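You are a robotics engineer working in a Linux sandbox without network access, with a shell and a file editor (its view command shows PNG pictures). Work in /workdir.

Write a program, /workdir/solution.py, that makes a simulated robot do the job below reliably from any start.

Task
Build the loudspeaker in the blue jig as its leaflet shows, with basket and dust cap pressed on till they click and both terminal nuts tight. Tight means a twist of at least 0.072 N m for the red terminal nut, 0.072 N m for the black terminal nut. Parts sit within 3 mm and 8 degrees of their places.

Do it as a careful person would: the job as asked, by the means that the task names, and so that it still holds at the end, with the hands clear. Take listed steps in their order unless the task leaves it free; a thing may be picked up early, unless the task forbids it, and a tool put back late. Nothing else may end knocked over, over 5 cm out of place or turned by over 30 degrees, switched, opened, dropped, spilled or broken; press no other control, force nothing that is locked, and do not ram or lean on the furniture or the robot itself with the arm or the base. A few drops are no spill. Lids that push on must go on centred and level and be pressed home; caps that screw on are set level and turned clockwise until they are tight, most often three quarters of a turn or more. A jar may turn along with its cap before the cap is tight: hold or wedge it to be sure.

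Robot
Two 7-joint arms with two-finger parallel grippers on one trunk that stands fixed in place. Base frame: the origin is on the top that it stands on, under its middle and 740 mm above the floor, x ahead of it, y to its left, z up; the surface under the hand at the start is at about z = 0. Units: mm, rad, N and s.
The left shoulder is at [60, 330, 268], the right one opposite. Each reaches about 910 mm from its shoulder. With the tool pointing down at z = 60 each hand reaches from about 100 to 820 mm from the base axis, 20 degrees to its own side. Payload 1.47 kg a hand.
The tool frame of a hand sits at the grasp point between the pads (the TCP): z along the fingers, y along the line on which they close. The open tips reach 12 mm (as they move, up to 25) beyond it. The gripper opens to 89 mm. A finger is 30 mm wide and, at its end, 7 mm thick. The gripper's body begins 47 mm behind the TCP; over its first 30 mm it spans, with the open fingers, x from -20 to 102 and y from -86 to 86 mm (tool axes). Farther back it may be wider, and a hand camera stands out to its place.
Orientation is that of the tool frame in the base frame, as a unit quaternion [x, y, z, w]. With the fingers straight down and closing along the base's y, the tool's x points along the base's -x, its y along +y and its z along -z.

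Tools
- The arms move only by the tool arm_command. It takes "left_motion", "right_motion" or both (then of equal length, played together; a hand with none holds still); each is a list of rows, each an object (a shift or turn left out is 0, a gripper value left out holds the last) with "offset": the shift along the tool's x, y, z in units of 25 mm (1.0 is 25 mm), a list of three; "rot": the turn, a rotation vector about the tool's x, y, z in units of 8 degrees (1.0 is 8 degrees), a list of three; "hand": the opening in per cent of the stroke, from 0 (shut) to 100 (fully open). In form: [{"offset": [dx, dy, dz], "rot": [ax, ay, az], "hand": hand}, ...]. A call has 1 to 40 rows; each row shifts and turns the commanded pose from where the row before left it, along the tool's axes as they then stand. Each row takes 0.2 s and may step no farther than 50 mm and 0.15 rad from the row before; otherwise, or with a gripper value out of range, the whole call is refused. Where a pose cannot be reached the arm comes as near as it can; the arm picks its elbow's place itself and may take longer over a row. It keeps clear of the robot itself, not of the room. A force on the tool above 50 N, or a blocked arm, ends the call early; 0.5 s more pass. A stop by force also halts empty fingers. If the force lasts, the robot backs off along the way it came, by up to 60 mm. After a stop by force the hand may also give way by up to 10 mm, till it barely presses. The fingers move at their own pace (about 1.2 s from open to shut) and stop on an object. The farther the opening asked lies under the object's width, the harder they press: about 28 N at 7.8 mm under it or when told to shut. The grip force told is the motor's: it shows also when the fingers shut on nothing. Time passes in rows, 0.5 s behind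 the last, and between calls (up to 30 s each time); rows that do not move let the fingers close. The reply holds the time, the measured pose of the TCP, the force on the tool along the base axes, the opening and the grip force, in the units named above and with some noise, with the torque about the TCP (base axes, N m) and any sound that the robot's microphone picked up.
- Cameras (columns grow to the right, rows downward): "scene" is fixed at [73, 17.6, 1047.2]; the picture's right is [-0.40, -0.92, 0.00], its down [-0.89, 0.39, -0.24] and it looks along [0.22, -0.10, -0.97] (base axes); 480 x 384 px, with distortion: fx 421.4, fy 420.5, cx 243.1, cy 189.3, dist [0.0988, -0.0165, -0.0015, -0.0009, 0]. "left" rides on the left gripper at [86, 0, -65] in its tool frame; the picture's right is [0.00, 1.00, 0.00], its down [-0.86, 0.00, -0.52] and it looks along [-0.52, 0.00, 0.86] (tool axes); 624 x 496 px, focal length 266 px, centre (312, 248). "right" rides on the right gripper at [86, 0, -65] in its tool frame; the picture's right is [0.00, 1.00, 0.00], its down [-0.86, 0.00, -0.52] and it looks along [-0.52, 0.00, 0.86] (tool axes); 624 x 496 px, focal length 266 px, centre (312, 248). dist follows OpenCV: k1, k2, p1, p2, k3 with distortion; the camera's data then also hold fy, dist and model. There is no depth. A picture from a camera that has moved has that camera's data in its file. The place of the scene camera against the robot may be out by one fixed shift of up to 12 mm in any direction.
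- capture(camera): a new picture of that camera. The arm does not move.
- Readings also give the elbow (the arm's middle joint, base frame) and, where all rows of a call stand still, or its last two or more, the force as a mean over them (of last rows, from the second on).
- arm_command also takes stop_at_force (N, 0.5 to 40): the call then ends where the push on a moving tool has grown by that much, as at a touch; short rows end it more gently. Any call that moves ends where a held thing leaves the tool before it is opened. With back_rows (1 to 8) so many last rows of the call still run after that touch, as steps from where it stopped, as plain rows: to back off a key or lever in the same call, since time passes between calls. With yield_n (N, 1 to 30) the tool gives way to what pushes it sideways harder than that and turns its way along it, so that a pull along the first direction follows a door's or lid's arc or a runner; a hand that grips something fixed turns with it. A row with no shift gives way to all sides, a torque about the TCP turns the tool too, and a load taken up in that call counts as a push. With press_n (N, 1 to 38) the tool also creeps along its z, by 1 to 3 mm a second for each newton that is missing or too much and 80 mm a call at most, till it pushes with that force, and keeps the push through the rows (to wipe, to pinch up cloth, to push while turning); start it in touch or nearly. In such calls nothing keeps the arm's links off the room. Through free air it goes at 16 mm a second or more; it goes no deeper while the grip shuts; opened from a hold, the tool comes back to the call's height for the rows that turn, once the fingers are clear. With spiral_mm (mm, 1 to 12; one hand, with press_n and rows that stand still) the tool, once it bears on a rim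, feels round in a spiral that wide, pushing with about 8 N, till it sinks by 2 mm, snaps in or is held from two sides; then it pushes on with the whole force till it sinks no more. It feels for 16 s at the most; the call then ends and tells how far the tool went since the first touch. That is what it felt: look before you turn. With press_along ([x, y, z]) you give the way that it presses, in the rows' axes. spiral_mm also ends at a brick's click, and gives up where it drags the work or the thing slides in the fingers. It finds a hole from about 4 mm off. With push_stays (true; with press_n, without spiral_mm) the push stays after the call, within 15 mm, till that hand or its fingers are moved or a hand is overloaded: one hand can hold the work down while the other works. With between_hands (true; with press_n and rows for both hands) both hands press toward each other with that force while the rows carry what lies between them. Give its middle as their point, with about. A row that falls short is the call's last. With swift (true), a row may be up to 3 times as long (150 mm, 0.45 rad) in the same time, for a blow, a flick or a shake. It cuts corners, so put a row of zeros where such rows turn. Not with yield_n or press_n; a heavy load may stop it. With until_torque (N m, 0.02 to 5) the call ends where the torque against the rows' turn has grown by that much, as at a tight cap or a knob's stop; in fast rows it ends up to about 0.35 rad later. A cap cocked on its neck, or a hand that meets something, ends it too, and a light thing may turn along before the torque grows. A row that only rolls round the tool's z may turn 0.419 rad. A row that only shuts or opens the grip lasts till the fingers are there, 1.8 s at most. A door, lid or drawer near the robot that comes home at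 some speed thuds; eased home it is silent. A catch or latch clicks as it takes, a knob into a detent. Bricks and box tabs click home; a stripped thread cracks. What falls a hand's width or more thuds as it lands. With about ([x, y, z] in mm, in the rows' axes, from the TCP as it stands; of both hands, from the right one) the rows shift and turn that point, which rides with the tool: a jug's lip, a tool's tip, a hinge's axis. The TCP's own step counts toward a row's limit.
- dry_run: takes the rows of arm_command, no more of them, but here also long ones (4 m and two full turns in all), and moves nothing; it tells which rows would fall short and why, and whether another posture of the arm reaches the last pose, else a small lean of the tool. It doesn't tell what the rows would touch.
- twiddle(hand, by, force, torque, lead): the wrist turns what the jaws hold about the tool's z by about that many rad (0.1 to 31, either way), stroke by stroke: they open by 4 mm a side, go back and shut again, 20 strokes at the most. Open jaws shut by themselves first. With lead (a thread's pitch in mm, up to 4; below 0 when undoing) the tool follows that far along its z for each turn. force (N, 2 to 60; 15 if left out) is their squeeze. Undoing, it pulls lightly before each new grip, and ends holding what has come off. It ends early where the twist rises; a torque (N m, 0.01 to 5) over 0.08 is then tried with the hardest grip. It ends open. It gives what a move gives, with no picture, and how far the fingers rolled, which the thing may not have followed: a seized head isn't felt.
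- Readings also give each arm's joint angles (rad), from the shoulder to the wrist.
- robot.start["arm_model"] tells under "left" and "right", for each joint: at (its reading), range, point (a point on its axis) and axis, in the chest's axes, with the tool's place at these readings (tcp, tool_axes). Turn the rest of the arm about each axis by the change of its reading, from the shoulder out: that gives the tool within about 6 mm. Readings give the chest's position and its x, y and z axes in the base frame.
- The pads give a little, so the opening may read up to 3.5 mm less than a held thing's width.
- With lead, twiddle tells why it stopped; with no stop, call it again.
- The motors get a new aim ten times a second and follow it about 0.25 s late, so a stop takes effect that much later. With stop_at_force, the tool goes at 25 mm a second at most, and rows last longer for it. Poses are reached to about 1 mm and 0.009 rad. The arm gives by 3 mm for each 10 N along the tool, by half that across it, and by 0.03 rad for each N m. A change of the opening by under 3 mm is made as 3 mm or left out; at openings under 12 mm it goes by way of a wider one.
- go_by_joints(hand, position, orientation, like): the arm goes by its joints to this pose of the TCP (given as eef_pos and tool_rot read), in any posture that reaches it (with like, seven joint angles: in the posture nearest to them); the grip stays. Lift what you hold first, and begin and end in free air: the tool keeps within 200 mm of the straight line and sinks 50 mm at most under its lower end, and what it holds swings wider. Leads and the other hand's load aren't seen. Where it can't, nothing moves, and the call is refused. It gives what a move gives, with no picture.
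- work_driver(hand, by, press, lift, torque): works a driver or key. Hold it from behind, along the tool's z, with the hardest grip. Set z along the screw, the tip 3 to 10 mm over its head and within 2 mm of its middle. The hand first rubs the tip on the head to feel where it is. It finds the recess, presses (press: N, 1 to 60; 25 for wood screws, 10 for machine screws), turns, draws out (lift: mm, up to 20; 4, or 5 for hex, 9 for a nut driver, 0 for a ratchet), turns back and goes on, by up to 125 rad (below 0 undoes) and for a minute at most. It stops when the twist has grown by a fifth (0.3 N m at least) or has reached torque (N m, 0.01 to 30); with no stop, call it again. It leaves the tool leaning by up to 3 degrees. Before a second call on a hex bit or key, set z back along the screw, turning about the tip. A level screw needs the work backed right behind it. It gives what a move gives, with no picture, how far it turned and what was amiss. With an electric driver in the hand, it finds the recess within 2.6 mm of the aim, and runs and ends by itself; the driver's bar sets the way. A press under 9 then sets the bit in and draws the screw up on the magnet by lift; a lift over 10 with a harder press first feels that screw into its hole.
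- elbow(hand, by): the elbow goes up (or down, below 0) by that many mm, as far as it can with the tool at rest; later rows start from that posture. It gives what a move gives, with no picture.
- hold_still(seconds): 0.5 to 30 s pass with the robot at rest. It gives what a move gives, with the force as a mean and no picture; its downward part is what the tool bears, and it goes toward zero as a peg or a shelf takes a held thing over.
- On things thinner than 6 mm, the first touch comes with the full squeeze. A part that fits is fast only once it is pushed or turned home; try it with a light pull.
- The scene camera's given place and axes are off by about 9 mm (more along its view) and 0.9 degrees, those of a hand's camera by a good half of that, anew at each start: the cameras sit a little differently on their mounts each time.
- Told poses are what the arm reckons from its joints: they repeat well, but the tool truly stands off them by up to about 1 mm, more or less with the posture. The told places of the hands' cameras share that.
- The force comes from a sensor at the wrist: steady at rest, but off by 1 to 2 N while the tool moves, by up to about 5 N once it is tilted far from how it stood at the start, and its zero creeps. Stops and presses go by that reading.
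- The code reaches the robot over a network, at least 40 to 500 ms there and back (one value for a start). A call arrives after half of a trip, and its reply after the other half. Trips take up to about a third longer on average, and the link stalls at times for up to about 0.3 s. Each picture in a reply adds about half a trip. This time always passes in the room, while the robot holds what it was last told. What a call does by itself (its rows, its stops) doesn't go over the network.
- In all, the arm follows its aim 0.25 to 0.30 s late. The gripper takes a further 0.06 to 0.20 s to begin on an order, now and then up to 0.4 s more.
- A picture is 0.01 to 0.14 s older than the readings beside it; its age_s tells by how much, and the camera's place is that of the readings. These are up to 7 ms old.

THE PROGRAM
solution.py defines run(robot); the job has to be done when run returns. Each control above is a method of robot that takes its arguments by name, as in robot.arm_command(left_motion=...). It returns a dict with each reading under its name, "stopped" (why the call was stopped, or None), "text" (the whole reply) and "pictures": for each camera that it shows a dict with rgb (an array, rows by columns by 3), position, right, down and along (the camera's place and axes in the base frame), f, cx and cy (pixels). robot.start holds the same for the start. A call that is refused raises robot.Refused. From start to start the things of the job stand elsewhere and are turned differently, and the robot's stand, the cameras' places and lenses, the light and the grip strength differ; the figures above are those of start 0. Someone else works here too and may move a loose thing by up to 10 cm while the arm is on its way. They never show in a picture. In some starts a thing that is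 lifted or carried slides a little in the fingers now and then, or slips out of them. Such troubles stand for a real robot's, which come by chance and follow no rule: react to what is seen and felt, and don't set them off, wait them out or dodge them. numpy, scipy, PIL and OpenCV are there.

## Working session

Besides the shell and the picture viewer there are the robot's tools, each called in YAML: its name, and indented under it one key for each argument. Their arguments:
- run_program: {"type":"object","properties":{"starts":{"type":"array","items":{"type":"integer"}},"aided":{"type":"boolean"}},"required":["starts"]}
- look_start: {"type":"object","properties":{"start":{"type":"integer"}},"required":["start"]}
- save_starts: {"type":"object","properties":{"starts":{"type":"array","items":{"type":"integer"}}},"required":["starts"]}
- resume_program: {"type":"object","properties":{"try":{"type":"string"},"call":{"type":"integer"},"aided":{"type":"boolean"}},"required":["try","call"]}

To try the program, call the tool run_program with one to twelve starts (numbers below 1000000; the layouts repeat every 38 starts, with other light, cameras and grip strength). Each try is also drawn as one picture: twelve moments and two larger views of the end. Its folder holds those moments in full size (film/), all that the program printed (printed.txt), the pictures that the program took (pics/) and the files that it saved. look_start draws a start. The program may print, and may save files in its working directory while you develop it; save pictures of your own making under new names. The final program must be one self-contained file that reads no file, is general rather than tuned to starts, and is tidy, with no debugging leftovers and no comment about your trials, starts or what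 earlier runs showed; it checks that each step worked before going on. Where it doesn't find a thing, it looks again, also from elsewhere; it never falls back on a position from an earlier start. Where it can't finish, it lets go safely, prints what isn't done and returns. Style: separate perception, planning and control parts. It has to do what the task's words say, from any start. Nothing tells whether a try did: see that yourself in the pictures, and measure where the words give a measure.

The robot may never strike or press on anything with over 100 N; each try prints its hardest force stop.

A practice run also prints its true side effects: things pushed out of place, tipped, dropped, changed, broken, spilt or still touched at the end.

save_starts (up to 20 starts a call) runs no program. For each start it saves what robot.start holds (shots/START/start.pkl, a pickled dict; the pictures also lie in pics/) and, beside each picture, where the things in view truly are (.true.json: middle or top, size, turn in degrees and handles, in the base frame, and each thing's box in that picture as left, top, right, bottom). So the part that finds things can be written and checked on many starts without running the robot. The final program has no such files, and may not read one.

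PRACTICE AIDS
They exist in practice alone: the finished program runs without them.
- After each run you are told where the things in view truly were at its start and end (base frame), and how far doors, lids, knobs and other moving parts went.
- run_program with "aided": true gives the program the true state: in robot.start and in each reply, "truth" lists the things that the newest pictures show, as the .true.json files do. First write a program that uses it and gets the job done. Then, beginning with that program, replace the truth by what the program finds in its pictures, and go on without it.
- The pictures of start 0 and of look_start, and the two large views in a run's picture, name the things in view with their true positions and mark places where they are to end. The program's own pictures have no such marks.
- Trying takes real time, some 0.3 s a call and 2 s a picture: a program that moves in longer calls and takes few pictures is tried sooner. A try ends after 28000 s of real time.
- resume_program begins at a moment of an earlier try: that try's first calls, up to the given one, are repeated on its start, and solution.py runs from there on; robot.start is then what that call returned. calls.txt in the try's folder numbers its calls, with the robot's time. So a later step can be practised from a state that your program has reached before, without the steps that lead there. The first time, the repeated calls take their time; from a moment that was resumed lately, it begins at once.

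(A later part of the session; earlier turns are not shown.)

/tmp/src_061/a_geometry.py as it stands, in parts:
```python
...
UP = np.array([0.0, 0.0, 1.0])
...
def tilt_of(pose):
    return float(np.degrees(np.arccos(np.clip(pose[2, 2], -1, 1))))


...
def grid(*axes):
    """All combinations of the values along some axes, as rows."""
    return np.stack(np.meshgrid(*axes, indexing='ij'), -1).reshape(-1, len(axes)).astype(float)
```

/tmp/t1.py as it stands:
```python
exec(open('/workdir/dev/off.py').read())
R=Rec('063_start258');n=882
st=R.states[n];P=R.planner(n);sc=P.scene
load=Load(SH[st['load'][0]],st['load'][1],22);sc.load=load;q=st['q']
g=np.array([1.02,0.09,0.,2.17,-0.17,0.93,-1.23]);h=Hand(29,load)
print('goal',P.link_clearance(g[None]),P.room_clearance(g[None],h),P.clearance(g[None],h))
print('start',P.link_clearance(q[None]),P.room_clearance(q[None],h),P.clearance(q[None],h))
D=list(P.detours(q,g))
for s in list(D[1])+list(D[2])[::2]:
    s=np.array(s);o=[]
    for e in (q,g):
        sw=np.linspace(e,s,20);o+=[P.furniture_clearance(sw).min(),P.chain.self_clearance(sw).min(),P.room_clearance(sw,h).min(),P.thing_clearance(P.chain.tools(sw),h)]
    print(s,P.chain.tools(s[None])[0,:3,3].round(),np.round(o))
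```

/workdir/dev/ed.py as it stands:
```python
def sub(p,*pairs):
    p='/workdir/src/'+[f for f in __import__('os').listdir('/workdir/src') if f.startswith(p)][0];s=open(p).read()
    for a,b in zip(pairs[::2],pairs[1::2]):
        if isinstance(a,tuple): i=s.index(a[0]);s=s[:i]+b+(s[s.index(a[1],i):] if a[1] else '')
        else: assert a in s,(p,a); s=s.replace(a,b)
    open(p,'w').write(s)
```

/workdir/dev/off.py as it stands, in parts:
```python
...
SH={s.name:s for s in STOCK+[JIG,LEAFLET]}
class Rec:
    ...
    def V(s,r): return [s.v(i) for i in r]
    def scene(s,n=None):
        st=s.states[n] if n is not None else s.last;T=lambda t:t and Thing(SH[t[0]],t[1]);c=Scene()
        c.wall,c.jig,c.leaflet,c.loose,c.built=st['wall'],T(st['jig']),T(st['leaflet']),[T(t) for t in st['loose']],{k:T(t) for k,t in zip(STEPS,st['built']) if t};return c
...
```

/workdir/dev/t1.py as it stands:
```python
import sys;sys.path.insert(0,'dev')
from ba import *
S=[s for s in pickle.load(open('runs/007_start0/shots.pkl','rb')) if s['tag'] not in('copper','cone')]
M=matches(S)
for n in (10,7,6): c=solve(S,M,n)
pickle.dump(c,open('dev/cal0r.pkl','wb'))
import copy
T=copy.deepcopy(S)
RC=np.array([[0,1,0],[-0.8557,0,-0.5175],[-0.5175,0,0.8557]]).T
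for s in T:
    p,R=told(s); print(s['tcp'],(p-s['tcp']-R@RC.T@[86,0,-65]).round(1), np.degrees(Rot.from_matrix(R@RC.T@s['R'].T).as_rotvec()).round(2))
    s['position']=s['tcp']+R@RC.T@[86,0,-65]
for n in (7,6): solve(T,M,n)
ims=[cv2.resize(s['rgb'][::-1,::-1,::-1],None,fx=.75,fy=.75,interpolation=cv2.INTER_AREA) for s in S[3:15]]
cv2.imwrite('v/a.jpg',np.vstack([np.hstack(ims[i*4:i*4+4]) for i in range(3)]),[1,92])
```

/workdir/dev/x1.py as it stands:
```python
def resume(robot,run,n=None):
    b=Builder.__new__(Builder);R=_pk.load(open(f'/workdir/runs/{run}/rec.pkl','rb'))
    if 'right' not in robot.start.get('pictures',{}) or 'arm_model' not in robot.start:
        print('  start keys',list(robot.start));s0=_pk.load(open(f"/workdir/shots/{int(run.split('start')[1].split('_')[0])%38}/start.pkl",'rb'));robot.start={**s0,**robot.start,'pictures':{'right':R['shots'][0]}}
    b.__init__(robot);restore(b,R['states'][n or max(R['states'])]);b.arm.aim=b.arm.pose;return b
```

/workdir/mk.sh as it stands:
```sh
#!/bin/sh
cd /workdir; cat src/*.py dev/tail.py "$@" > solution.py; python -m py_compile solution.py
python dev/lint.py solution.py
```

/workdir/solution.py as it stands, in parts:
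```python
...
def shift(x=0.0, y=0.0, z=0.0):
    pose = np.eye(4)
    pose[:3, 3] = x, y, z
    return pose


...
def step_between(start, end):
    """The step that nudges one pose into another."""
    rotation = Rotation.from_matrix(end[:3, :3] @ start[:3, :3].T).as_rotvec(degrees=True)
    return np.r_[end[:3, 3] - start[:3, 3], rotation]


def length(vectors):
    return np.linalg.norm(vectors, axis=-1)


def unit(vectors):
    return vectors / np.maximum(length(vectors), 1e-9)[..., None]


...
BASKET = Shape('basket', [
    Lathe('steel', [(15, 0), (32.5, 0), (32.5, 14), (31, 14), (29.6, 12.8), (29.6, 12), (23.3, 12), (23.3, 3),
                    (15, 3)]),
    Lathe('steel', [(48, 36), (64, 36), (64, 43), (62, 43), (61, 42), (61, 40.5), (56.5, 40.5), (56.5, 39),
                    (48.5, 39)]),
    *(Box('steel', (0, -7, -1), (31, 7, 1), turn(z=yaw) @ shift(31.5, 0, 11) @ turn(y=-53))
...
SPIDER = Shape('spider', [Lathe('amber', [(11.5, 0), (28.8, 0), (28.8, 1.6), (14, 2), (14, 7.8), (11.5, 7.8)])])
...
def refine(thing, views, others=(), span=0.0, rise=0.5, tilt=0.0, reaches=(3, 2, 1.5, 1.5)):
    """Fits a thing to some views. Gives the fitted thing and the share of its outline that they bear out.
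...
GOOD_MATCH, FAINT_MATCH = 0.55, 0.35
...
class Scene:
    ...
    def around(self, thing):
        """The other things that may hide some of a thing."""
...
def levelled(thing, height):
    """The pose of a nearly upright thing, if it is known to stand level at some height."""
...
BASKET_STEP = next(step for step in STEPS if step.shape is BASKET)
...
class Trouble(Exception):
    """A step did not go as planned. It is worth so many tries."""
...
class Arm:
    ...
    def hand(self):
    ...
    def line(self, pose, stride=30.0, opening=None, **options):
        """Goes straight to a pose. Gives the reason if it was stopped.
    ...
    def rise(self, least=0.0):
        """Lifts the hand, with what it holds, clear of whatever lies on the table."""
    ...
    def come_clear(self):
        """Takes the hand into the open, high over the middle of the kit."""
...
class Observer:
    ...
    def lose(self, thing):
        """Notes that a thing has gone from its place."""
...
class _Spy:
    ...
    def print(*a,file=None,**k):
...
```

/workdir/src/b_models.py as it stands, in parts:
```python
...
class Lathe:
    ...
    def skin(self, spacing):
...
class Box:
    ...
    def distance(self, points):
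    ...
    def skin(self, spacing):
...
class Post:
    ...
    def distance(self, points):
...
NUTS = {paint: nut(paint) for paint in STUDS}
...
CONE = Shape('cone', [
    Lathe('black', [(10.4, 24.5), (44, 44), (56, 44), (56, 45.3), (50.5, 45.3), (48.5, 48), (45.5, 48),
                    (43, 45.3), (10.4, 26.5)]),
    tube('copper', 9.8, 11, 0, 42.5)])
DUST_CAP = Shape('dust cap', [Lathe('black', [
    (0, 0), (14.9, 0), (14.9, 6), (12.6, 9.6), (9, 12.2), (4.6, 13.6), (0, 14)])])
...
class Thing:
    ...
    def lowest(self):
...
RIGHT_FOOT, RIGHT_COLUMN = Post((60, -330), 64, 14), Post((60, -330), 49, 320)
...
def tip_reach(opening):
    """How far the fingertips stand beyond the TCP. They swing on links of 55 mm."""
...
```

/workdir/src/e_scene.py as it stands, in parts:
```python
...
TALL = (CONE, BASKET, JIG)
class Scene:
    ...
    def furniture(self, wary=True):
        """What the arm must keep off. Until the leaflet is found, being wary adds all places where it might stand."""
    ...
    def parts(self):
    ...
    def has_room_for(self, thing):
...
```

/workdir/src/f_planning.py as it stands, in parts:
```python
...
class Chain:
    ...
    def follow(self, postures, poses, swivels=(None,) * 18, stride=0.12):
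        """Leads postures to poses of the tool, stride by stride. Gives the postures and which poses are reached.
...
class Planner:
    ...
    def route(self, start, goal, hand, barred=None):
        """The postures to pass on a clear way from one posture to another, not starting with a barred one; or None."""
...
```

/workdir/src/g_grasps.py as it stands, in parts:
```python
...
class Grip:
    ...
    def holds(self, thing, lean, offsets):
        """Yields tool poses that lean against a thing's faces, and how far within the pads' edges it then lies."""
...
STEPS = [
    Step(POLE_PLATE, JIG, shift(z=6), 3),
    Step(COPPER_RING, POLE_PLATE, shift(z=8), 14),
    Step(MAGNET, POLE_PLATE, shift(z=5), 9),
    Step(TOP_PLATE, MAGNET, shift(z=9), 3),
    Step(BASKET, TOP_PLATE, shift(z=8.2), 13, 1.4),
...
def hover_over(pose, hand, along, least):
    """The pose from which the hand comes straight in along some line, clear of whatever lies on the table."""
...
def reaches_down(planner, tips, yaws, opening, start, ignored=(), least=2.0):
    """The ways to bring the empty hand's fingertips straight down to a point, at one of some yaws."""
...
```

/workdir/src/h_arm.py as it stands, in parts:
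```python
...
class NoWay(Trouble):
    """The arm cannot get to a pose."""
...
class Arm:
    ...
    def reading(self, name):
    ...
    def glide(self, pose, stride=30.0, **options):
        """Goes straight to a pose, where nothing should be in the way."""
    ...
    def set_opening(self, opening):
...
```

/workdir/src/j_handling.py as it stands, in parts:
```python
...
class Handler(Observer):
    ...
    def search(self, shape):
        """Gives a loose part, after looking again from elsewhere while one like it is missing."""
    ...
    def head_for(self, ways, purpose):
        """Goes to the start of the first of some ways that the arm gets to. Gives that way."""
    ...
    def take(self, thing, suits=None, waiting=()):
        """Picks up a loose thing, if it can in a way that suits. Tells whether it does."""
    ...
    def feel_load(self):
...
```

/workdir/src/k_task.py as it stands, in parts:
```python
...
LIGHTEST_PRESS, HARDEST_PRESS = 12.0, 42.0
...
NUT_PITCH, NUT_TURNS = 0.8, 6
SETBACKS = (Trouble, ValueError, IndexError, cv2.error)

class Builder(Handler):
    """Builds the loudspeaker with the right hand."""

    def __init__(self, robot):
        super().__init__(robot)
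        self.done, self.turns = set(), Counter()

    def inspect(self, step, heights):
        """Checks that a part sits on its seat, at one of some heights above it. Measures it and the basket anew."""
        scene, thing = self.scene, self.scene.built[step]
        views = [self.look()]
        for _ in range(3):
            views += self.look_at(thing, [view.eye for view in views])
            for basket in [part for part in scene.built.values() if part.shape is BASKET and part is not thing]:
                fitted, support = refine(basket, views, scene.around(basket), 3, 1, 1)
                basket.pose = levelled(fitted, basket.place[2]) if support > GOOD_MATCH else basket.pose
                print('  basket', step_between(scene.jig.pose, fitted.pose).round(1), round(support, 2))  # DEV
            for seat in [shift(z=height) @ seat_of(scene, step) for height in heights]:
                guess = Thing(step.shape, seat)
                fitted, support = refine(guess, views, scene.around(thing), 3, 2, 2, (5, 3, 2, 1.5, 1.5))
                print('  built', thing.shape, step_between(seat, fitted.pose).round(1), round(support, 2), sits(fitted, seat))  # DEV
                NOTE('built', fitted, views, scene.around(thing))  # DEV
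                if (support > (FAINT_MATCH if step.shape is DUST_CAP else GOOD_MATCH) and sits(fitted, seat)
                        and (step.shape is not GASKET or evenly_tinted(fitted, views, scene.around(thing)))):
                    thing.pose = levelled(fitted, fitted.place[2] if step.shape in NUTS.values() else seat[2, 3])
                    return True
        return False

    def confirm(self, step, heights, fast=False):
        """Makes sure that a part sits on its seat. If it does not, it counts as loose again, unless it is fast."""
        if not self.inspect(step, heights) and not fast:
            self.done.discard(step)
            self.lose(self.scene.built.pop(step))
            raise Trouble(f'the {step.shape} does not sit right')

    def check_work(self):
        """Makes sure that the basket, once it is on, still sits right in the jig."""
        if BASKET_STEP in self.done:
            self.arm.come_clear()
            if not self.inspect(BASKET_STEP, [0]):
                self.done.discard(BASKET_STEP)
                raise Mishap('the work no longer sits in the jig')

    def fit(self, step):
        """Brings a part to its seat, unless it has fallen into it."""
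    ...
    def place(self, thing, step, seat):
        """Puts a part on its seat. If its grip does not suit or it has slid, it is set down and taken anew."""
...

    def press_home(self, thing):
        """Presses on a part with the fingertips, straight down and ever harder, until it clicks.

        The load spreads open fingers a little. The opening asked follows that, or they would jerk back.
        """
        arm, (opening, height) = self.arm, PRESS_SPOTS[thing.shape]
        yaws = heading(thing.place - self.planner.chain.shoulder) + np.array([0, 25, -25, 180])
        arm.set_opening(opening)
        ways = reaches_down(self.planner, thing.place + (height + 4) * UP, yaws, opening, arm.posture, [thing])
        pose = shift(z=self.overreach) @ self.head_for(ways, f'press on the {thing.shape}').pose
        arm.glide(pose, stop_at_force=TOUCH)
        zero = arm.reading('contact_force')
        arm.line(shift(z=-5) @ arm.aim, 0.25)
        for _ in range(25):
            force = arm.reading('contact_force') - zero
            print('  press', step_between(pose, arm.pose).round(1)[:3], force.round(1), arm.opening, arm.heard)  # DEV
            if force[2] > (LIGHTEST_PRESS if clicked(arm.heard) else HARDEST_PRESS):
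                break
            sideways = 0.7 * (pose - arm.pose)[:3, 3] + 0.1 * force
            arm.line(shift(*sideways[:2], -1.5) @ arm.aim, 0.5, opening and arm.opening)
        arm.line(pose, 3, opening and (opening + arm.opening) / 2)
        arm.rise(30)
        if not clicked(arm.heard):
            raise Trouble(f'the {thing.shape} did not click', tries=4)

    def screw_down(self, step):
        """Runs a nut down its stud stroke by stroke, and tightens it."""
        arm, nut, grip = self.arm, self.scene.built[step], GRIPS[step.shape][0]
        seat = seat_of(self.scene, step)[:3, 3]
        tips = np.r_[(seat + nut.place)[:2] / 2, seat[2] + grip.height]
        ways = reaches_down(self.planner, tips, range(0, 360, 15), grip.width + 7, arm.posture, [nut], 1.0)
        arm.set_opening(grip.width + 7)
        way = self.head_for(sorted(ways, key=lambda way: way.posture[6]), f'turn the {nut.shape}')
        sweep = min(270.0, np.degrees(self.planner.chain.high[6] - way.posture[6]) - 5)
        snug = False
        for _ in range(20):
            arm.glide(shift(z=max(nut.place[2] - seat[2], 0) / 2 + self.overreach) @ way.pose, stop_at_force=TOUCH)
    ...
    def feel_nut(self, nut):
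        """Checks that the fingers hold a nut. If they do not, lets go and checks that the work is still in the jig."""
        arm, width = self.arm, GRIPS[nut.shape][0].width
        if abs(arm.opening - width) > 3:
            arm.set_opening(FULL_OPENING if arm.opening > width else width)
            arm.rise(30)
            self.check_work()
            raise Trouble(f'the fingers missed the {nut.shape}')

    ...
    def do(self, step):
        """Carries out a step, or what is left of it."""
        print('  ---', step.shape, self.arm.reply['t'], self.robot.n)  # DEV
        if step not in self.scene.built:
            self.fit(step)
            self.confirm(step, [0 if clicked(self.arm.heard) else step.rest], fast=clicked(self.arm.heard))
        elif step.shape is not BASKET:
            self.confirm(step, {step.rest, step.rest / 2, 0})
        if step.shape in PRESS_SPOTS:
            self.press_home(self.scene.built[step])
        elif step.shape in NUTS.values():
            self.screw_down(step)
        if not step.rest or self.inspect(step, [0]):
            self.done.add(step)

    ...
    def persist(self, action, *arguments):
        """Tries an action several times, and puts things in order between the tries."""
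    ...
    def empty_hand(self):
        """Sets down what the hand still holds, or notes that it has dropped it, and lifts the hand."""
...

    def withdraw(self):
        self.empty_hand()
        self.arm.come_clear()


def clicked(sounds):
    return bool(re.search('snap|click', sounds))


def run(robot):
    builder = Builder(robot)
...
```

```bash
cd /workdir; cp -r src /tmp/src_063; cat dev/ed.py; cat > /tmp/ed1.py <<'E'
exec(open('/workdir/dev/ed.py').read())
sub('k_',
'''    """Builds the loudspeaker with the right hand."""
''','''    """Builds the loudspeaker with the right hand.

    `turns` tells how far each nut has been turned, and `lean` is the level part of the basket's axis.
    """
''',
'''        self.done, self.turns = set(), Counter()
''','''        self.done, self.turns, self.lean = set(), Counter(), np.zeros(3)

    def measure_basket(self, views):
        """Measures the basket anew, as it has some play in the jig."""
        basket = self.scene.built[BASKET_STEP]
        fitted, support = refine(basket, views, self.scene.around(basket), 3, 1, 1)
        print('  basket', step_between(self.scene.jig.pose, fitted.pose).round(1), round(support, 2))  # DEV
        if support > GOOD_MATCH:
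            basket.pose, self.lean = levelled(fitted, basket.place[2]), fitted.pose[:3, 2] * [1, 1, 0]
''',
'''above it. Measures it and the basket anew."""''','''above it, and measures it anew."""''',
'''            for basket in [part for part in scene.built.values() if part.shape is BASKET and part is not thing]:
                fitted, support = refine(basket, views, scene.around(basket), 3, 1, 1)
                basket.pose = levelled(fitted, basket.place[2]) if support > GOOD_MATCH else basket.pose
                print('  basket', step_between(scene.jig.pose, fitted.pose).round(1), round(support, 2))  # DEV
''','''            if BASKET_STEP in self.done:
                self.measure_basket(views)
''',
'''            self.done.discard(step)
            self.lose(self.scene.built.pop(step))
''','''            self.done.discard(step)
            self.turns[step.shape] = 0
            self.lose(self.scene.built.pop(step))
''',
'''    def press_home(self, thing):
        """Presses on a part with the fingertips, straight down and ever harder, until it clicks.

        The load''','''    def press_on(self, thing, hardest, draw=(0, 0, 0)):
        """Sets the fingertips on a part, draws it along a little if asked, and presses up to some force or a click.

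        The load''',
'''        arm.line(shift(z=-5) @ arm.aim, 0.25)
''','''        arm.line(shift(z=-5) @ arm.aim, 0.25)
        if any(draw):
            pose = shift(*draw) @ pose
            arm.line(shift(*draw) @ arm.aim, 0.25)
''',
'''clicked(arm.heard) else HARDEST_PRESS):''','''clicked(arm.heard) else hardest):''',
'''        arm.rise(30)
        if not clicked(arm.heard):
            raise Trouble(f'the {thing.shape} did not click', tries=4)
''','''        arm.rise(30)

    def press_home(self, thing):
        self.press_on(thing, HARDEST_PRESS)
        if not clicked(self.arm.heard):
            raise Trouble(f'the {thing.shape} did not click', tries=4)

    def level_basket(self):
        """Eases the empty basket back onto its seat, if work on its terminals has left it tipped."""
        if np.degrees(length(self.lean)) > 0.8 and all(step.shape is not SPIDER for step in self.scene.built):
            print('Easing the basket back onto its seat.')
            draw, self.lean = 2.0 * unit(self.lean), np.zeros(3)
            self.press_on(self.scene.built[BASKET_STEP], LIGHTEST_PRESS, draw)
            self.check_work()
''',
'''arm.opening > width else width)''','''arm.opening > width else width + 7)''',
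'''        if step not in self.scene.built:
            self.fit(step)''','''        self.level_basket()
        if step not in self.scene.built:
            self.fit(step)''',
'''            self.confirm(step, {step.rest, step.rest / 2, 0})''','''            self.confirm(step, {step.rest, step.rest / 2, 0}, fast=self.turns[step.shape] > 2)''',
'''    def withdraw(self):
        self.empty_hand()
        self.arm.come_clear()
''','''    def withdraw(self):
        """Takes the empty hand clear of the work. If the arm cannot travel, it lets go where it is."""
        self.lost, self.closing = None, True
        try:
            self.persist(self.empty_hand)
            self.persist(self.arm.come_clear)
        except Mishap:
            self.let_go()
            print('The hand could not be taken clear.')
''')
E
sed -n '/def persist/,$p' src/k_task.py | head -5; python dev/lint.py solution.py x | tail -20
```

```text
def sub(p,*pairs):
    p='/workdir/src/'+[f for f in __import__('os').listdir('/workdir/src') if f.startswith(p)][0];s=open(p).read()
    for a,b in zip(pairs[::2],pairs[1::2]):
        if isinstance(a,tuple): i=s.index(a[0]);s=s[:i]+b+(s[s.index(a[1],i):] if a[1] else '')
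        else: assert a in s,(p,a); s=s.replace(a,b)
    open(p,'w').write(s)
    def persist(self, action, *arguments):
        """Tries an action several times, and puts things in order between the tries."""
        repeats = Counter()
        for attempt in range(ATTEMPTS):
            try:
long 1724         paths = [(hover, pose, *(shift(*part) @ pose for par
long 2071         print('  locate', thing.shape, step_between(thing.po
long 2216         print('  drag', pull[:2, 3].round(), pose[:3, 1:3].T
long 2218         print('  drag', step_between(pose, arm.pose).round(1
long 2254         print('  down', thing.shape, 'lean', grasp.lean, gra
long 2305         print('  load', self.arm.opening, step_between(load.
long 2326         print('  aside', way.pose[:3, 3].round(), round(tilt
long 2367                 print('  built', thing.shape, step_between(s
long 2434             print('  seat', step_between(pose, arm.pose).rou
long 2456             print('  stud', step_between(mouth, arm.pose).ro
long 2509             print('  stroke', round(sweep), step_between(way
long 2618         print('  prepared', builder.scene.missing(), round(b
long 2637 def NOTE(tag,thing,views,others=()): _N.append((tag,thing.sh
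long 2640     v=_vi(self,reply);p=dict(reply['pictures'][self.side],w=
long 2647     return dict(wall=s.wall,jig=T(s.jig),leaflet=T(s.leaflet
long 2650     s.wall,s.jig,s.leaflet,s.loose,s.built=st['wall'],T(st['
long 2651     b.scene.load=st['load'] and Load(SH[st['load'][0]],st['l
long 2657             a={x:(y if not x.endswith('motion') else (len(y)
long 2662             print(s.n,name,a,'->',*[r.get(x) for x in('t','r
long 2676         _pk.dump(dict(shots=_S,notes=_N,states=spy.states),o
```

```bash
cd /workdir; diff -rq src /tmp/src_063; python - <<'E'
s=open('/tmp/ed1.py').read()
i=s.index("'''    def withdraw(self):\n        self.empty_hand()")
s=s[:i]+"""'''    def withdraw(self):
        self.empty_hand()
        self.arm.come_clear()
''','''    def withdraw(self):
        self.empty_hand()
        self.arm.come_clear()

    def let_go(self):
        \"\"\"Lowers what the hand holds onto whatever is under it, and lets go of it there.\"\"\"
        arm, start = self.arm, self.arm.aim
        if self.holds():
            arm.line(shift(z=-arm.hand.lowest(start) - 3) @ start, 5, stop_at_force=3)
            arm.set_opening(arm.opening + 7)
            self.scene.load = None
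            arm.line(start, 15)
''',
'''        print('The hand could not be taken clear.')
''','''        print('The hand could not be taken clear.')
        with contextlib.suppress(Trouble):
            builder.let_go()
''')
sub('h_',
'''where the hand's last journey through free air ended.''','''where the hand last was in free air.''',
'''where nothing should be in the way.\"\"\"
        for _ in range(2):
            stopped = self.line(pose, stride, **options)
''','''where nothing should be in the way. An arm that is blocked goes back.\"\"\"
        start = self.aim
        for _ in range(2):
            stopped = self.line(pose, stride, **options)
            if stopped and 'blocked' in stopped:
                self.line(start, stride)
                raise NoWay('the arm was blocked', tries=3)
''',
'''        self.glide(hover_over(self.aim, self.hand, UP, least), 15)
''','''        self.glide(hover_over(self.aim, self.hand, UP, least), 15)
        self.entry = self.aim
''')
sub('j_',
'''arm.hand, UP, 0), 15)
        self.feel_load()
''','''arm.hand, UP, 0), 15)
        arm.entry = arm.aim
        self.feel_load()
''')
sub('f_',
'''        postures, found = self.postures([[shift(*share * way + rise * UP) @ end] for end, way in zip(ends, inward)
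                                         for share, rise in grid((0, 0.3, 1), (35, 90, 170))])
        yield postures[found, 0]
''','''        above = np.array([shift(*share * way + rise * UP) @ end for end, way in zip(ends, inward)
                          for share, rise in grid((0, 0.3, 1), (35, 90, 170))])
        postures, found = self.postures(above[:, None])
        yield postures[found, 0]
        postures, found = self.chain.follow(np.repeat([start, goal], len(above) // 2, 0), above)
        yield postures[found]
''')
sub('g_',
'''        paths = [(hover, pose, *(shift(*part) @ pose for part in shifts), *(shift(*last) @ hover for last in shifts[-1:]))
                 for hover, pose in ends]
''','''        paths = [(hover, pose, *(shift(*part) @ pose for part in shifts),
                  *(shift(*last) @ hover for last in shifts[-1:])) for hover, pose in ends]
''')
sub('e_',
'''    def has_room_for(self, thing):
        blocks = [*self.furniture(wary=False), RIGHT_FOOT, RIGHT_COLUMN]
        return (all((block.distance(thing.skin()) < -3).mean() < 0.15 for block in blocks)
                and thing.lowest > -9 and not any(map(thing.overlaps, self.parts())))
''','''    def has_room_for(self, thing):
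        \"\"\"Whether a thing could rest so: not inside anything else, and not in mid-air.\"\"\"
        blocks = [*self.furniture(wary=False), RIGHT_FOOT, RIGHT_COLUMN]
        borne = thing.lowest < 35 or any(other.shape in TALL for other in self.around(thing))
        return (all((block.distance(thing.skin()) < -3).mean() < 0.15 for block in blocks)
                and borne and thing.lowest > -9 and not any(map(thing.overlaps, self.parts())))
''')
"""
open('/tmp/ed1.py','w').write(s)
E
python /tmp/ed1.py && ./mk.sh; grep -n "RIGHT_FOOT =\|RIGHT_COLUMN =\|^MAST" -A1 src/*.py; cat dev/x1.py; cat src/*.py | grep -v '# DEV$' > /tmp/final.py; python dev/lint.py /tmp/final.py x
```

```text
src/b_models.py:260:RIGHT_FOOT, RIGHT_COLUMN = Post((60, -330), 64, 14), Post((60, -330), 49, 320)
src/b_models.py-261-LEFT_ARM_PARKED = [Post((60, 330), 80, 600), Box('white', (25, 185, 200), (145, 330, 470)),
--
src/b_models.py:263:MAST = [Post((0, 0), 50, 50), Post((0, 0), 40, 95), Box('black', (-90, -28, 90), (85, 28, 130)),
src/b_models.py-264-        Box('black', (-32, -22, 0), (22, 22, 900), shift(-24, 0, 117) @ turn(y=-7))]
def resume(robot,run,n=None):
    b=Builder.__new__(Builder);R=_pk.load(open(f'/workdir/runs/{run}/rec.pkl','rb'))
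    if 'right' not in robot.start.get('pictures',{}) or 'arm_model' not in robot.start:
        print('  start keys',list(robot.start));s0=_pk.load(open(f"/workdir/shots/{int(run.split('start')[1].split('_')[0])%38}/start.pkl",'rb'));robot.start={**s0,**robot.start,'pictures':{'right':R['shots'][0]}}
    b.__init__(robot);restore(b,R['states'][n or max(R['states'])]);b.arm.aim=b.arm.pose;return b
unused eye in edges
never used least_squares
long 791         for paint in [paint for paint in set(shape.skin_pain
long 805         return [(self.low + self.CELL * cell[::-1], *cell) f
long 1487                     yield thing.pose @ pad @ shift(z=min(dep
```

```bash
cd /workdir; grep -n "least_squares" src/*.py; sed -n '786,806p;1484,1488p' /tmp/final.py; grep -n -A8 "def edges" /tmp/final.py; cat > /tmp/e1.py <<'E'
def experiment(robot):
    b=resume(robot,'063_start258',689);k=[i for i,s in enumerate(STEPS) if s.shape is NUTS['black']][0]
    b.done=set(STEPS[:k]);b.turns[NUTS['black']]=5.9;b.arm.entry=b.arm.aim
    b.check_work()
    for s in STEPS[k:k+2]: b.persist(b.do,s)
    b.persist(b.clear_away,[t for t in b.scene.loose if t.shape is CONE],[])
    b.take(b.search(DUST_CAP));b.let_go();b.withdraw()
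E
./mk.sh dev/x1.py /tmp/e1.py
cat >> /tmp/t1.py <<'E'
print(np.array(P.route(q,g,h)))
E
python /tmp/t1.py | tail -8
```

```text
src/a_geometry.py:15:from scipy.optimize import least_squares
    def candidates(self, shape, count):
        """The upright poses at which the chart looks most like a shape."""
        steps = np.arange(-int(shape.radius / self.CELL) - 5, int(shape.radius / self.CELL) + 6) * self.CELL
        paints, depths = (values.reshape(len(steps), -1).T for values in shape.trace(1e5 * UP, grid(steps, steps, [0])))
        level, layers = 1e5 - np.median(depths[paints != '']), []
        for paint in [paint for paint in set(shape.skin_paints) if (paints == paint).sum() > 0.1 * (paints != '').sum()]:
            inside = paints == paint
            around = ndimage.binary_dilation(inside, iterations=5) & ~inside
            layers.append((self.painted(paint, level), np.float32(inside / inside.sum() - around / around.sum())))
        yaws = [0] if shape.round else range(0, 360, 9)
        spins = [cv2.getRotationMatrix2D((len(steps) // 2,) * 2, -yaw, 1) for yaw in yaws]
        scores = np.array([np.mean([cv2.filter2D(layer, -1, cv2.warpAffine(pattern, spin, pattern.shape),
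                                                 borderType=cv2.BORDER_CONSTANT)
                                    for layer, pattern in layers], 0) for spin in spins])
        return [Thing(shape, flat(*place, 0, yaws[scores[:, row, column].argmax()]))
                for place, row, column in self.peaks(scores.max(0), 0.15)[:count]]

    def peaks(self, scores, least):
        cells = np.argwhere((scores >= ndimage.maximum_filter(scores, 15)) & (scores > least))
        return [(self.low + self.CELL * cell[::-1], *cell) for cell in sorted(cells, key=lambda cell: -scores[tuple(cell)])]

                if not quarter:
                    depths.append((corners[:, 2].min() - (self.lowest if lean else self.height)) / -pad[2, 2])
                if min(depths) > -0.01 and down > 0.5:
                    yield thing.pose @ pad @ shift(z=min(depths) - tip_reach(self.width)), min(*depths, 15 - abs(offset))

154:    def edges(self, eye, spacing):
155-        """Its creases, and the lines where its curved sides turn away from the eye."""
156-        found = [self.circle(corner, spacing) for corner in self.profile if corner[0] > 0]
157-        eye = eye - self.at
158-        for start, end in self.sides:
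159-            out, up = end - start
160-            angles = [-self.arc, self.arc] if self.arc < 180 else []
161-            if abs(up) > 1 and start[0] + end[0] > 0:
162-                cosine = (start[0] + (eye[2] - start[1]) * out / up) / max(length(eye[:2]), 1e-6)
--
196:    def edges(self, eye, spacing):
197-        corners = [np.array(signs) for signs in itertools.product((-1, 1), repeat=3)]
198-        return np.vstack([line_edge(*carry(self.pose, [a * self.half, b * self.half]), spacing)
199-                          for a, b in itertools.combinations(corners, 2) if (a != b).sum() == 1])
200-
201-    def skin(self, spacing):
202-        axes = [np.linspace(-1, 1, int(2 * half / spacing) + 2) for half in self.half]
203-        grid = np.stack(np.meshgrid(*axes), -1).reshape(-1, 3)
204-        return carry(self.pose, grid[np.abs(grid).max(1) == 1] * self.half)
[ 0.95 -0.19 -0.07  2.38 -0.18  0.98 -1.37] [330. -46. 184.] [ 34. 162.  -9.  -9.  54. 162. 100.  35.]
[ 0.96 -0.28 -0.06  2.07 -0.16  1.38 -1.42] [330. -46. 319.] [ 33. 193.  -6.  41.  33. 188. 100.  47.]
[ 0.72 -0.7  -0.32  2.59 -0.37  1.21 -1.76] [ 350. -260.  239.] [-71. 143.   9.   8. -71. 143. 100.  42.]
[[ 1.77  0.41 -2.04  2.19  0.26  1.12 -1.94]
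 [ 1.5   0.19 -1.38  2.21  0.12  1.13 -1.76]
 [ 1.23 -0.03 -0.72  2.24 -0.03  1.14 -1.57]
 [ 0.96 -0.25 -0.06  2.27 -0.17  1.15 -1.39]
 [ 1.02  0.09  0.    2.17 -0.17  0.93 -1.23]]
```

resume_program:
  try: "063_start258"
  call: 689

```text
start 258: the program ran to its end; ended at 1566 s after 114 calls; force stops 0; side effects: none; picture: runs/064_start258/film.png
truly, at the start (base frame, mm): pole plate middle [218.0, -15.0, 11.0], turned -7.0 degrees; ring magnet middle [238.0, 100.0, 6.0], turned -108.0 degrees; top plate middle [218.0, 206.0, 6.0], turned -45.0 degrees; yellow spider middle [277.0, -379.0, 4.0], turned 96.0 degrees; speaker cone middle [478.0, -420.0, 24.0], turned -83.0 degrees; gasket segment middle [383.0, -463.0, 5.0], turned -142.0 degrees; gasket segment middle [-23.0, -183.0, 5.0], turned -48.0 degrees; gasket segment middle [385.0, -212.0, 5.0], turned 84.0 degrees; speaker basket middle [367.0, 95.0, 29.0], turned -90.0 degrees; red terminal nut middle [320.0, -31.0, 6.0], turned 60.0 degrees; black terminal nut middle [231.0, -285.0, 6.0], turned -149.0 degrees; dust cap middle [272.0, -228.0, 7.0], turned 52.0 degrees; cone stand middle [390.0, -380.0, 12.0], turned -90.0 degrees; loudspeaker leaflet middle [539.0, -135.0, 133.0], turned -90.0 degrees
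truly, at the end (base frame, mm): pole plate middle [285.0, -136.0, 17.0], turned -52.0 degrees; ring magnet middle [285.0, -136.0, 17.0], turned -136.0 degrees; top plate middle [284.0, -135.0, 26.0], turned -88.0 degrees; red terminal collar middle [207.0, -118.0, 71.0], turned 150.0 degrees; black terminal collar middle [207.0, -154.0, 71.0], turned 146.0 degrees; yellow spider middle [284.0, -135.0, 44.0], turned 126.0 degrees; speaker cone middle [317.0, 52.0, 24.0], turned 10.0 degrees; gasket segment middle [150.0, -402.0, 5.0], turned 3.0 degrees; gasket segment middle [383.0, -463.0, 5.0], turned -142.0 degrees; gasket segment middle [-23.0, -183.0, 5.0], turned -48.0 degrees; gasket segment middle [385.0, -212.0, 5.0], turned 84.0 degrees; speaker basket middle [271.0, -135.0, 57.0], turned -90.0 degrees; red terminal nut middle [194.0, -44.0, 6.0], turned 143.0 degrees; black terminal nut middle [206.0, -154.0, 81.0], turned -98.0 degrees; dust cap middle [272.0, -240.0, 7.0], turned 53.0 degrees; loudspeaker leaflet middle [539.0, -135.0, 133.0], turned -90.0 degrees
Moving the cone out of the way.
cpu 88
```

```bash
cd /workdir; ./pr 064_start258 130 | head -30; cat > /tmp/ed2.py <<'E'
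exec(open('/workdir/dev/ed.py').read())
sub('a_','from scipy.optimize import least_squares\n','')
sub('d_','''        for paint in [paint for paint in set(shape.skin_paints) if (paints == paint).sum() > 0.1 * (paints != '').sum()]:
''','''        for paint in [paint for paint in set(shape.skin_paints) if (paints[paints != ''] == paint).mean() > 0.1]:
''','''        return [(self.low + self.CELL * cell[::-1], *cell) for cell in sorted(cells, key=lambda cell: -scores[tuple(cell)])]
''','''        cells = sorted(cells, key=lambda cell: -scores[tuple(cell)])
        return [(self.low + self.CELL * cell[::-1], *cell) for cell in cells]
''')
sub('g_','''                    yield thing.pose @ pad @ shift(z=min(depths) - tip_reach(self.width)), min(*depths, 15 - abs(offset))
''','''                    within = min(*depths, 15 - abs(offset))
                    yield thing.pose @ pad @ shift(z=min(depths) - tip_reach(self.width)), within
''')
E
python /tmp/ed2.py
cat > /tmp/e1.py <<'E'
def experiment(robot):
    b=resume(robot,'063_start258',689);k=[i for i,s in enumerate(STEPS) if s.shape is NUTS['black']][0]
    b.done=set(STEPS[:k]);b.turns[NUTS['black']]=5.9;arm=b.arm;arm.entry=arm.aim
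    b.check_work()
    nut=b.scene.built[STEPS[k]]
    for down,push in ((5,2.5),(6.5,3.5),(7.5,4.5)):
        arm.set_opening(0)
        way=b.head_for(reaches_down(b.planner,nut.place*[1,1,0]+87*UP,range(0,360,30),0,arm.posture,[nut],-3),'tip')
        arm.line(shift(z=4)@way.pose);arm.line(shift(z=b.overreach-down)@way.pose,0.5);print('  pushed',arm.reading('contact_force'))
        arm.line(shift(push)@arm.aim,0.5);arm.line(shift(z=12)@arm.aim,0.5);arm.rise(30)
        arm.come_clear();b.inspect(BASKET_STEP,[0]);print('lean',np.degrees(b.lean).round(1))
        if np.degrees(length(b.lean))>0.8:
            b.level_basket();print('lean',np.degrees(b.lean).round(1))
E
./mk.sh dev/x1.py /tmp/e1.py
```

```text
start keys ['stopped', 'text', 't', 'left_eef_pos', 'left_tool_rot', 'left_contact_force', 'left_torque', 'left_width', 'left_fing
basket [-1.7 0.5 27.6 0.1 0.1 0.5] 0.77
built basket [-1.9 -0.8 -0.7 0.1 0.1 -0.5] 0.77 True
--- black nut 1311.8 6
basket [-1.8 0.3 27.3 -0.1 0.2 0.6] 0.78
built black nut [-0.1 0.4 -0.3 -0.4 0.1 0] 0.85 True
stroke 265 [-0.5 -0.3 -0.3 0.2 -0.1 -27.6] [1 -0.6 0] -0.07 True 
twists [0 0.1 0.09 0.1 0.13 0.15]
stroke 265 [-0.3 0.4 0.6 0 -0.2 -14.6] [-0.2 0.8 0.1] 0.17 False 
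basket [-0.5 0.1 27.4 0.2 -0.1 0.3] 0.77
built black nut [0.1 -0.3 -0.8 -1 -0.3 0] 0.81 True
--- spider 1350.1 34
locate spider [0.5 -0.1 -0.9] [277.6 -379.7 -1.1] 0.89
down spider lean 0 28 28.1 True [-0.5 0 0 0.2 -0.1 -0.3]
grip [1 0.1 0] 0.9
load 28.1 [-1.9 0 2.8 -0.7 -4.3 0] 0.9
seat [0.2 0.2 -0.7 0.2 -0.1 -0.1] [-0.1 -0.4 2.9] False
basket [-0.8 -0.2 27.5 -0.1 0 0.1] 0.75
built spider [-0.5 1.1 -1.2 -2.7 -0.7 0] 0.76 True
Moving the cone out of the way.
locate cone [1.1 -0.6 -1.8 -0.2 -0.2 0] [478.6 -420 -1.2] 0.85
down cone lean 0 22 21.6 False [-0.2 0.2 0.1 0.1 0.2 -0.1]
grip [0.1 0.2 0] 0.9
load 21.6 [0 0.3 0] 0.3
aside [318 53 62.] 0 [-0.2 -0.5 -1.4 -0.1 -0.1 0]
locate dust cap [0.1 0.3 -0.8] [272.1 -227.5 -0.2] 0.99
down dust cap lean 8 30 28.7 False [-0.1 -0.4 0 -0.1 -0.1 -0.2]
grip [0 0 0 0 0 0.] 0.0
```

resume_program:
  try: "063_start258"
  call: 689

```text
start 258: the program ran to its end; ended at 1470 s after 80 calls; force stops 0; side effects: none; picture: runs/065_start258/film.png
truly, at the start (base frame, mm): pole plate middle [218.0, -15.0, 11.0], turned -7.0 degrees; ring magnet middle [238.0, 100.0, 6.0], turned -108.0 degrees; top plate middle [218.0, 206.0, 6.0], turned -45.0 degrees; yellow spider middle [277.0, -379.0, 4.0], turned 96.0 degrees; speaker cone middle [478.0, -420.0, 24.0], turned -83.0 degrees; gasket segment middle [383.0, -463.0, 5.0], turned -142.0 degrees; gasket segment middle [-23.0, -183.0, 5.0], turned -48.0 degrees; gasket segment middle [385.0, -212.0, 5.0], turned 84.0 degrees; speaker basket middle [367.0, 95.0, 29.0], turned -90.0 degrees; red terminal nut middle [320.0, -31.0, 6.0], turned 60.0 degrees; black terminal nut middle [231.0, -285.0, 6.0], turned -149.0 degrees; dust cap middle [272.0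, -228.0, 7.0], turned 52.0 degrees; cone stand middle [390.0, -380.0, 12.0], turned -90.0 degrees; loudspeaker leaflet middle [539.0, -135.0, 133.0], turned -90.0 degrees
truly, at the end (base frame, mm): pole plate middle [286.0, -135.0, 17.0], turned -51.0 degrees; copper ring middle [286.0, -135.0, 17.0], turned -121.0 degrees; ring magnet middle [285.0, -135.0, 17.0], turned -135.0 degrees; top plate middle [287.0, -134.0, 27.0], turned -88.0 degrees; red terminal collar middle [207.0, -117.0, 68.0], turned 150.0 degrees; black terminal collar middle [207.0, -153.0, 67.0], turned 146.0 degrees; yellow spider middle [277.0, -379.0, 4.0], turned 96.0 degrees; speaker cone middle [478.0, -420.0, 24.0], turned -83.0 degrees; gasket segment middle [150.0, -402.0, 5.0], turned 3.0 degrees; gasket segment middle [-23.0, -183.0, 5.0], turned -48.0 degrees; gasket segment middle [385.0, -212.0, 5.0], turned 84.0 degrees; speaker basket middle [272.0, -135.0, 58.0], turned -90.0 degrees; red terminal nut middle [194.0, -44.0, 6.0], turned 143.0 degrees; black terminal nut middle [206.0, -153.0, 77.0], turned -49.0 degrees; dust cap middle [272.0, -228.0, 7.0], turned 52.0 degrees; loudspeaker leaflet middle [539.0, -135.0, 133.0], turned -90.0 degrees
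lean [-1.4 -0.2  0. ]
Easing the basket back onto its seat.
lean [ 0.  -0.1  0. ]
lean [-0.9  0.1  0. ]
Easing the basket back onto its seat.
lean [ 0.  -0.1  0. ]
lean [-0.5 -0.4  0. ]
cpu 9
```

```bash
cd /workdir; ./pr 065_start258 130 | tail -n +2; grep -n -A32 "^def refine" src/*.py | cut -d- -f3-
```

```text
basket [-1.5 0.3 27.7 0.2 0.1 0.4] 0.73
built basket [-1.8 -0.9 -0.7 0.2 0.1 -0.5] 0.75 True
pushed [-1.4 -0.1 2.4]
basket [1.1 1 28.4 0.2 -1.4 0.6] 0.64
built basket [1.3 0.3 1 0.9 -3.3 -0.3] 0.77 True
lean [-1.4 -0.2 0]
Easing the basket back onto its seat.
press [-0.5 -0.2 -4.9] [0.4 0.4 0.1] 32.8 
press [0 0.2 -5.3] [-0.9 -0.4 2.7] 32.8 
press [0.3 0.4 -5.4] [-1.9 -1.2 5.6] 32.8 
press [0.7 0.3 -5.5] [-3.2 -1 10.7] 33.7 
press [0.7 0.4 -5.5] [-1.6 -0.8 12.1] 33.2 
basket [-0.6 0.8 27.8 0.1 0 0.8] 0.74
built basket [-0.8 -0.4 -0.5 0.2 0 -0.1] 0.75 True
lean [0 -0.1 0]
pushed [-2 -0.7 3.2]
basket [1.9 0.9 28.2 -0.1 -0.9 0.5] 0.61
built basket [1.8 0.5 1.2 0.8 -3.4 -0.4] 0.76 True
lean [-0.9 0.1 0]
Easing the basket back onto its seat.
press [0.5 -0.1 -4.5] [-0.1 -0.1 0.2] 32.8 
press [0.5 0.7 -5.3] [0.2 -1.1 4.5] 32.8 
press [0.6 0.6 -5.3] [-1.5 -0.7 8.3] 32.8 
press [0.4 0.6 -5.3] [0.2 0.5 9.3] 33.2 
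press [0.4 0.7 -5.4] [-0.7 -0.5 12] 33.2 
press [0.7 0.4 -5.5] [-2.1 -0.7 17] 33.7 
basket [-1.1 0.1 27.8 0.1 0 0.3] 0.76
built basket [-1.3 -1.1 -0.6 0.1 0 -0.5] 0.77 True
lean [0 -0.1 0]
pushed [-2.4 -0.1 3.8]
basket [0.4 1.1 27.8 0.4 -0.5 0.4] 0.62
built basket [1.8 0.2 1 0.9 -3.3 -0.8] 0.78 True
lean [-0.5 -0.4 0]
src/c_vision.py:218:def refine(thing, views, others=(), span=0.0, rise=0.5, tilt=0.0, reaches=(3, 2, 1.5, 1.5)):
    """Fits a thing to some views. Gives the fitted thing and the share of its outline that they bear out.

    Span is how far to search sideways; rise and tilt are how much its height and its tilt may be out.
    """
    outlines, turnable = outlines_of(thing, views, others), not thing.shape.round or abs(thing.pose[2, 2]) < 0.7
    if outlines and span:
        turns = np.degrees(np.linspace(-span, span, 7) / 60) if turnable else [0]
        thing = Thing(thing.shape, search(outlines, thing.pose, span, max(1.0, span / 7), turns))
        outlines = outlines_of(thing, views, others) if span > 4 else outlines
    if not outlines:
        return thing, 0.0

    def fit_from(start):
        step = settle(outlines, lambda values: [nudged(start, values)] * len(outlines),
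                      [3, 3, rise, tilt, tilt, 4 * turnable], reaches)
        supports = [outline.support(nudged(start, step)) for outline in outlines]
        return Thing(thing.shape, nudged(start, step)), np.average(supports, weights=[o.share for o in outlines])

    fit = fit_from(thing.pose)
    if thing.shape is GASKET and span:
        fit = fit_from(fit[0].pose @ along_arc(arc_offset(fit[0], [outline.view for outline in outlines], others)))
    return fit


def along_top(angles):
    """Points along the middle of a gasket segment's top face."""
    return GASKET_RADIUS * (toward(angles) - toward(0.0)) + (GASKET.height - 0.5) * UP


def alike_in_tint(view, points, typical):
    """How much each of some points has the same tint, in a view, as the typical ones among them."""
    tints = sample(view.tints, view.project(points)) / [0.08, 0.08, 0.4]
```

```bash
cd /workdir; cat > /tmp/ed3.py <<'E'
exec(open('/workdir/dev/ed.py').read())
sub('k_',('    def measure_basket(','    def inspect('),'''    def measure_basket(self, views):
        """Measures the basket anew, as it has some play in the jig and may have been tipped."""
        basket = self.scene.built[BASKET_STEP]
        tipped, support = refine(basket, views, self.scene.around(basket), *LOOSE_FIT)
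        self.lean = tipped.pose[:3, 2] * [1, 1, 0] * (support > GOOD_MATCH)
        fitted, support = refine(basket, views, self.scene.around(basket), 3, 1, 1)
        print('  basket', step_between(self.scene.jig.pose, fitted.pose).round(1), round(support, 2), np.degrees(self.lean[:2]).round(1))  # DEV
        if support > GOOD_MATCH:
            basket.pose = levelled(fitted, basket.place[2])

''',
'scene.around(thing), 3, 2, 2, (5, 3, 2, 1.5, 1.5))','scene.around(thing), *LOOSE_FIT)',
'SETBACKS = (','LOOSE_FIT = 3, 2, 2, (5, 3, 2, 1.5, 1.5)\nSETBACKS = (',
'length(self.lean)) > 0.8','length(self.lean)) > 1.8')
E
grep -q LOOSE_FIT src/k_task.py || python /tmp/ed3.py; ./mk.sh
cat > /tmp/t4.py <<'E'
exec(open('/workdir/dev/off.py').read())
for r in ('063_start258','062_start216','062_start212','062_start214','063_start260'):
    R=Rec(r);o=[]
    for tag,name,pose,vs,m,ot in R.notes:
        if tag=='built' and ('nut' in name or 'collar' in name):
            T=[Thing(SH[a],b) for a,b in ot];B=[t for t in T if t.shape is BASKET][0]
            f,s=refine(B,R.V(vs),[t for t in T if t is not B]+[Thing(SH[name],pose)],*LOOSE_FIT);o.append((round(tilt_of(f.pose),1),round(s,2)))
    print(r,np.array(o)[:,0],np.array(o)[:,1].min())
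E
timeout 100 python /tmp/t4.py
```

```text
063_start258 [0.3 0.3 0.4 0.2 0.2 3.2 3.3 3.3 2.9 3.  2.9 2.9 2.9 2.9] 0.7
062_start216 [0.4 0.4 0.7 0.1 0.1 1.9] 0.74
062_start212 [0.3 0.5 0.8 0.3 0.5 2.4] 0.74
062_start214 [0.3 0.5 0.6 0.2 0.6 0.5] 0.74
063_start260 [0.5 0.7 0.3 0.4 0.4 0.3] 0.76
```

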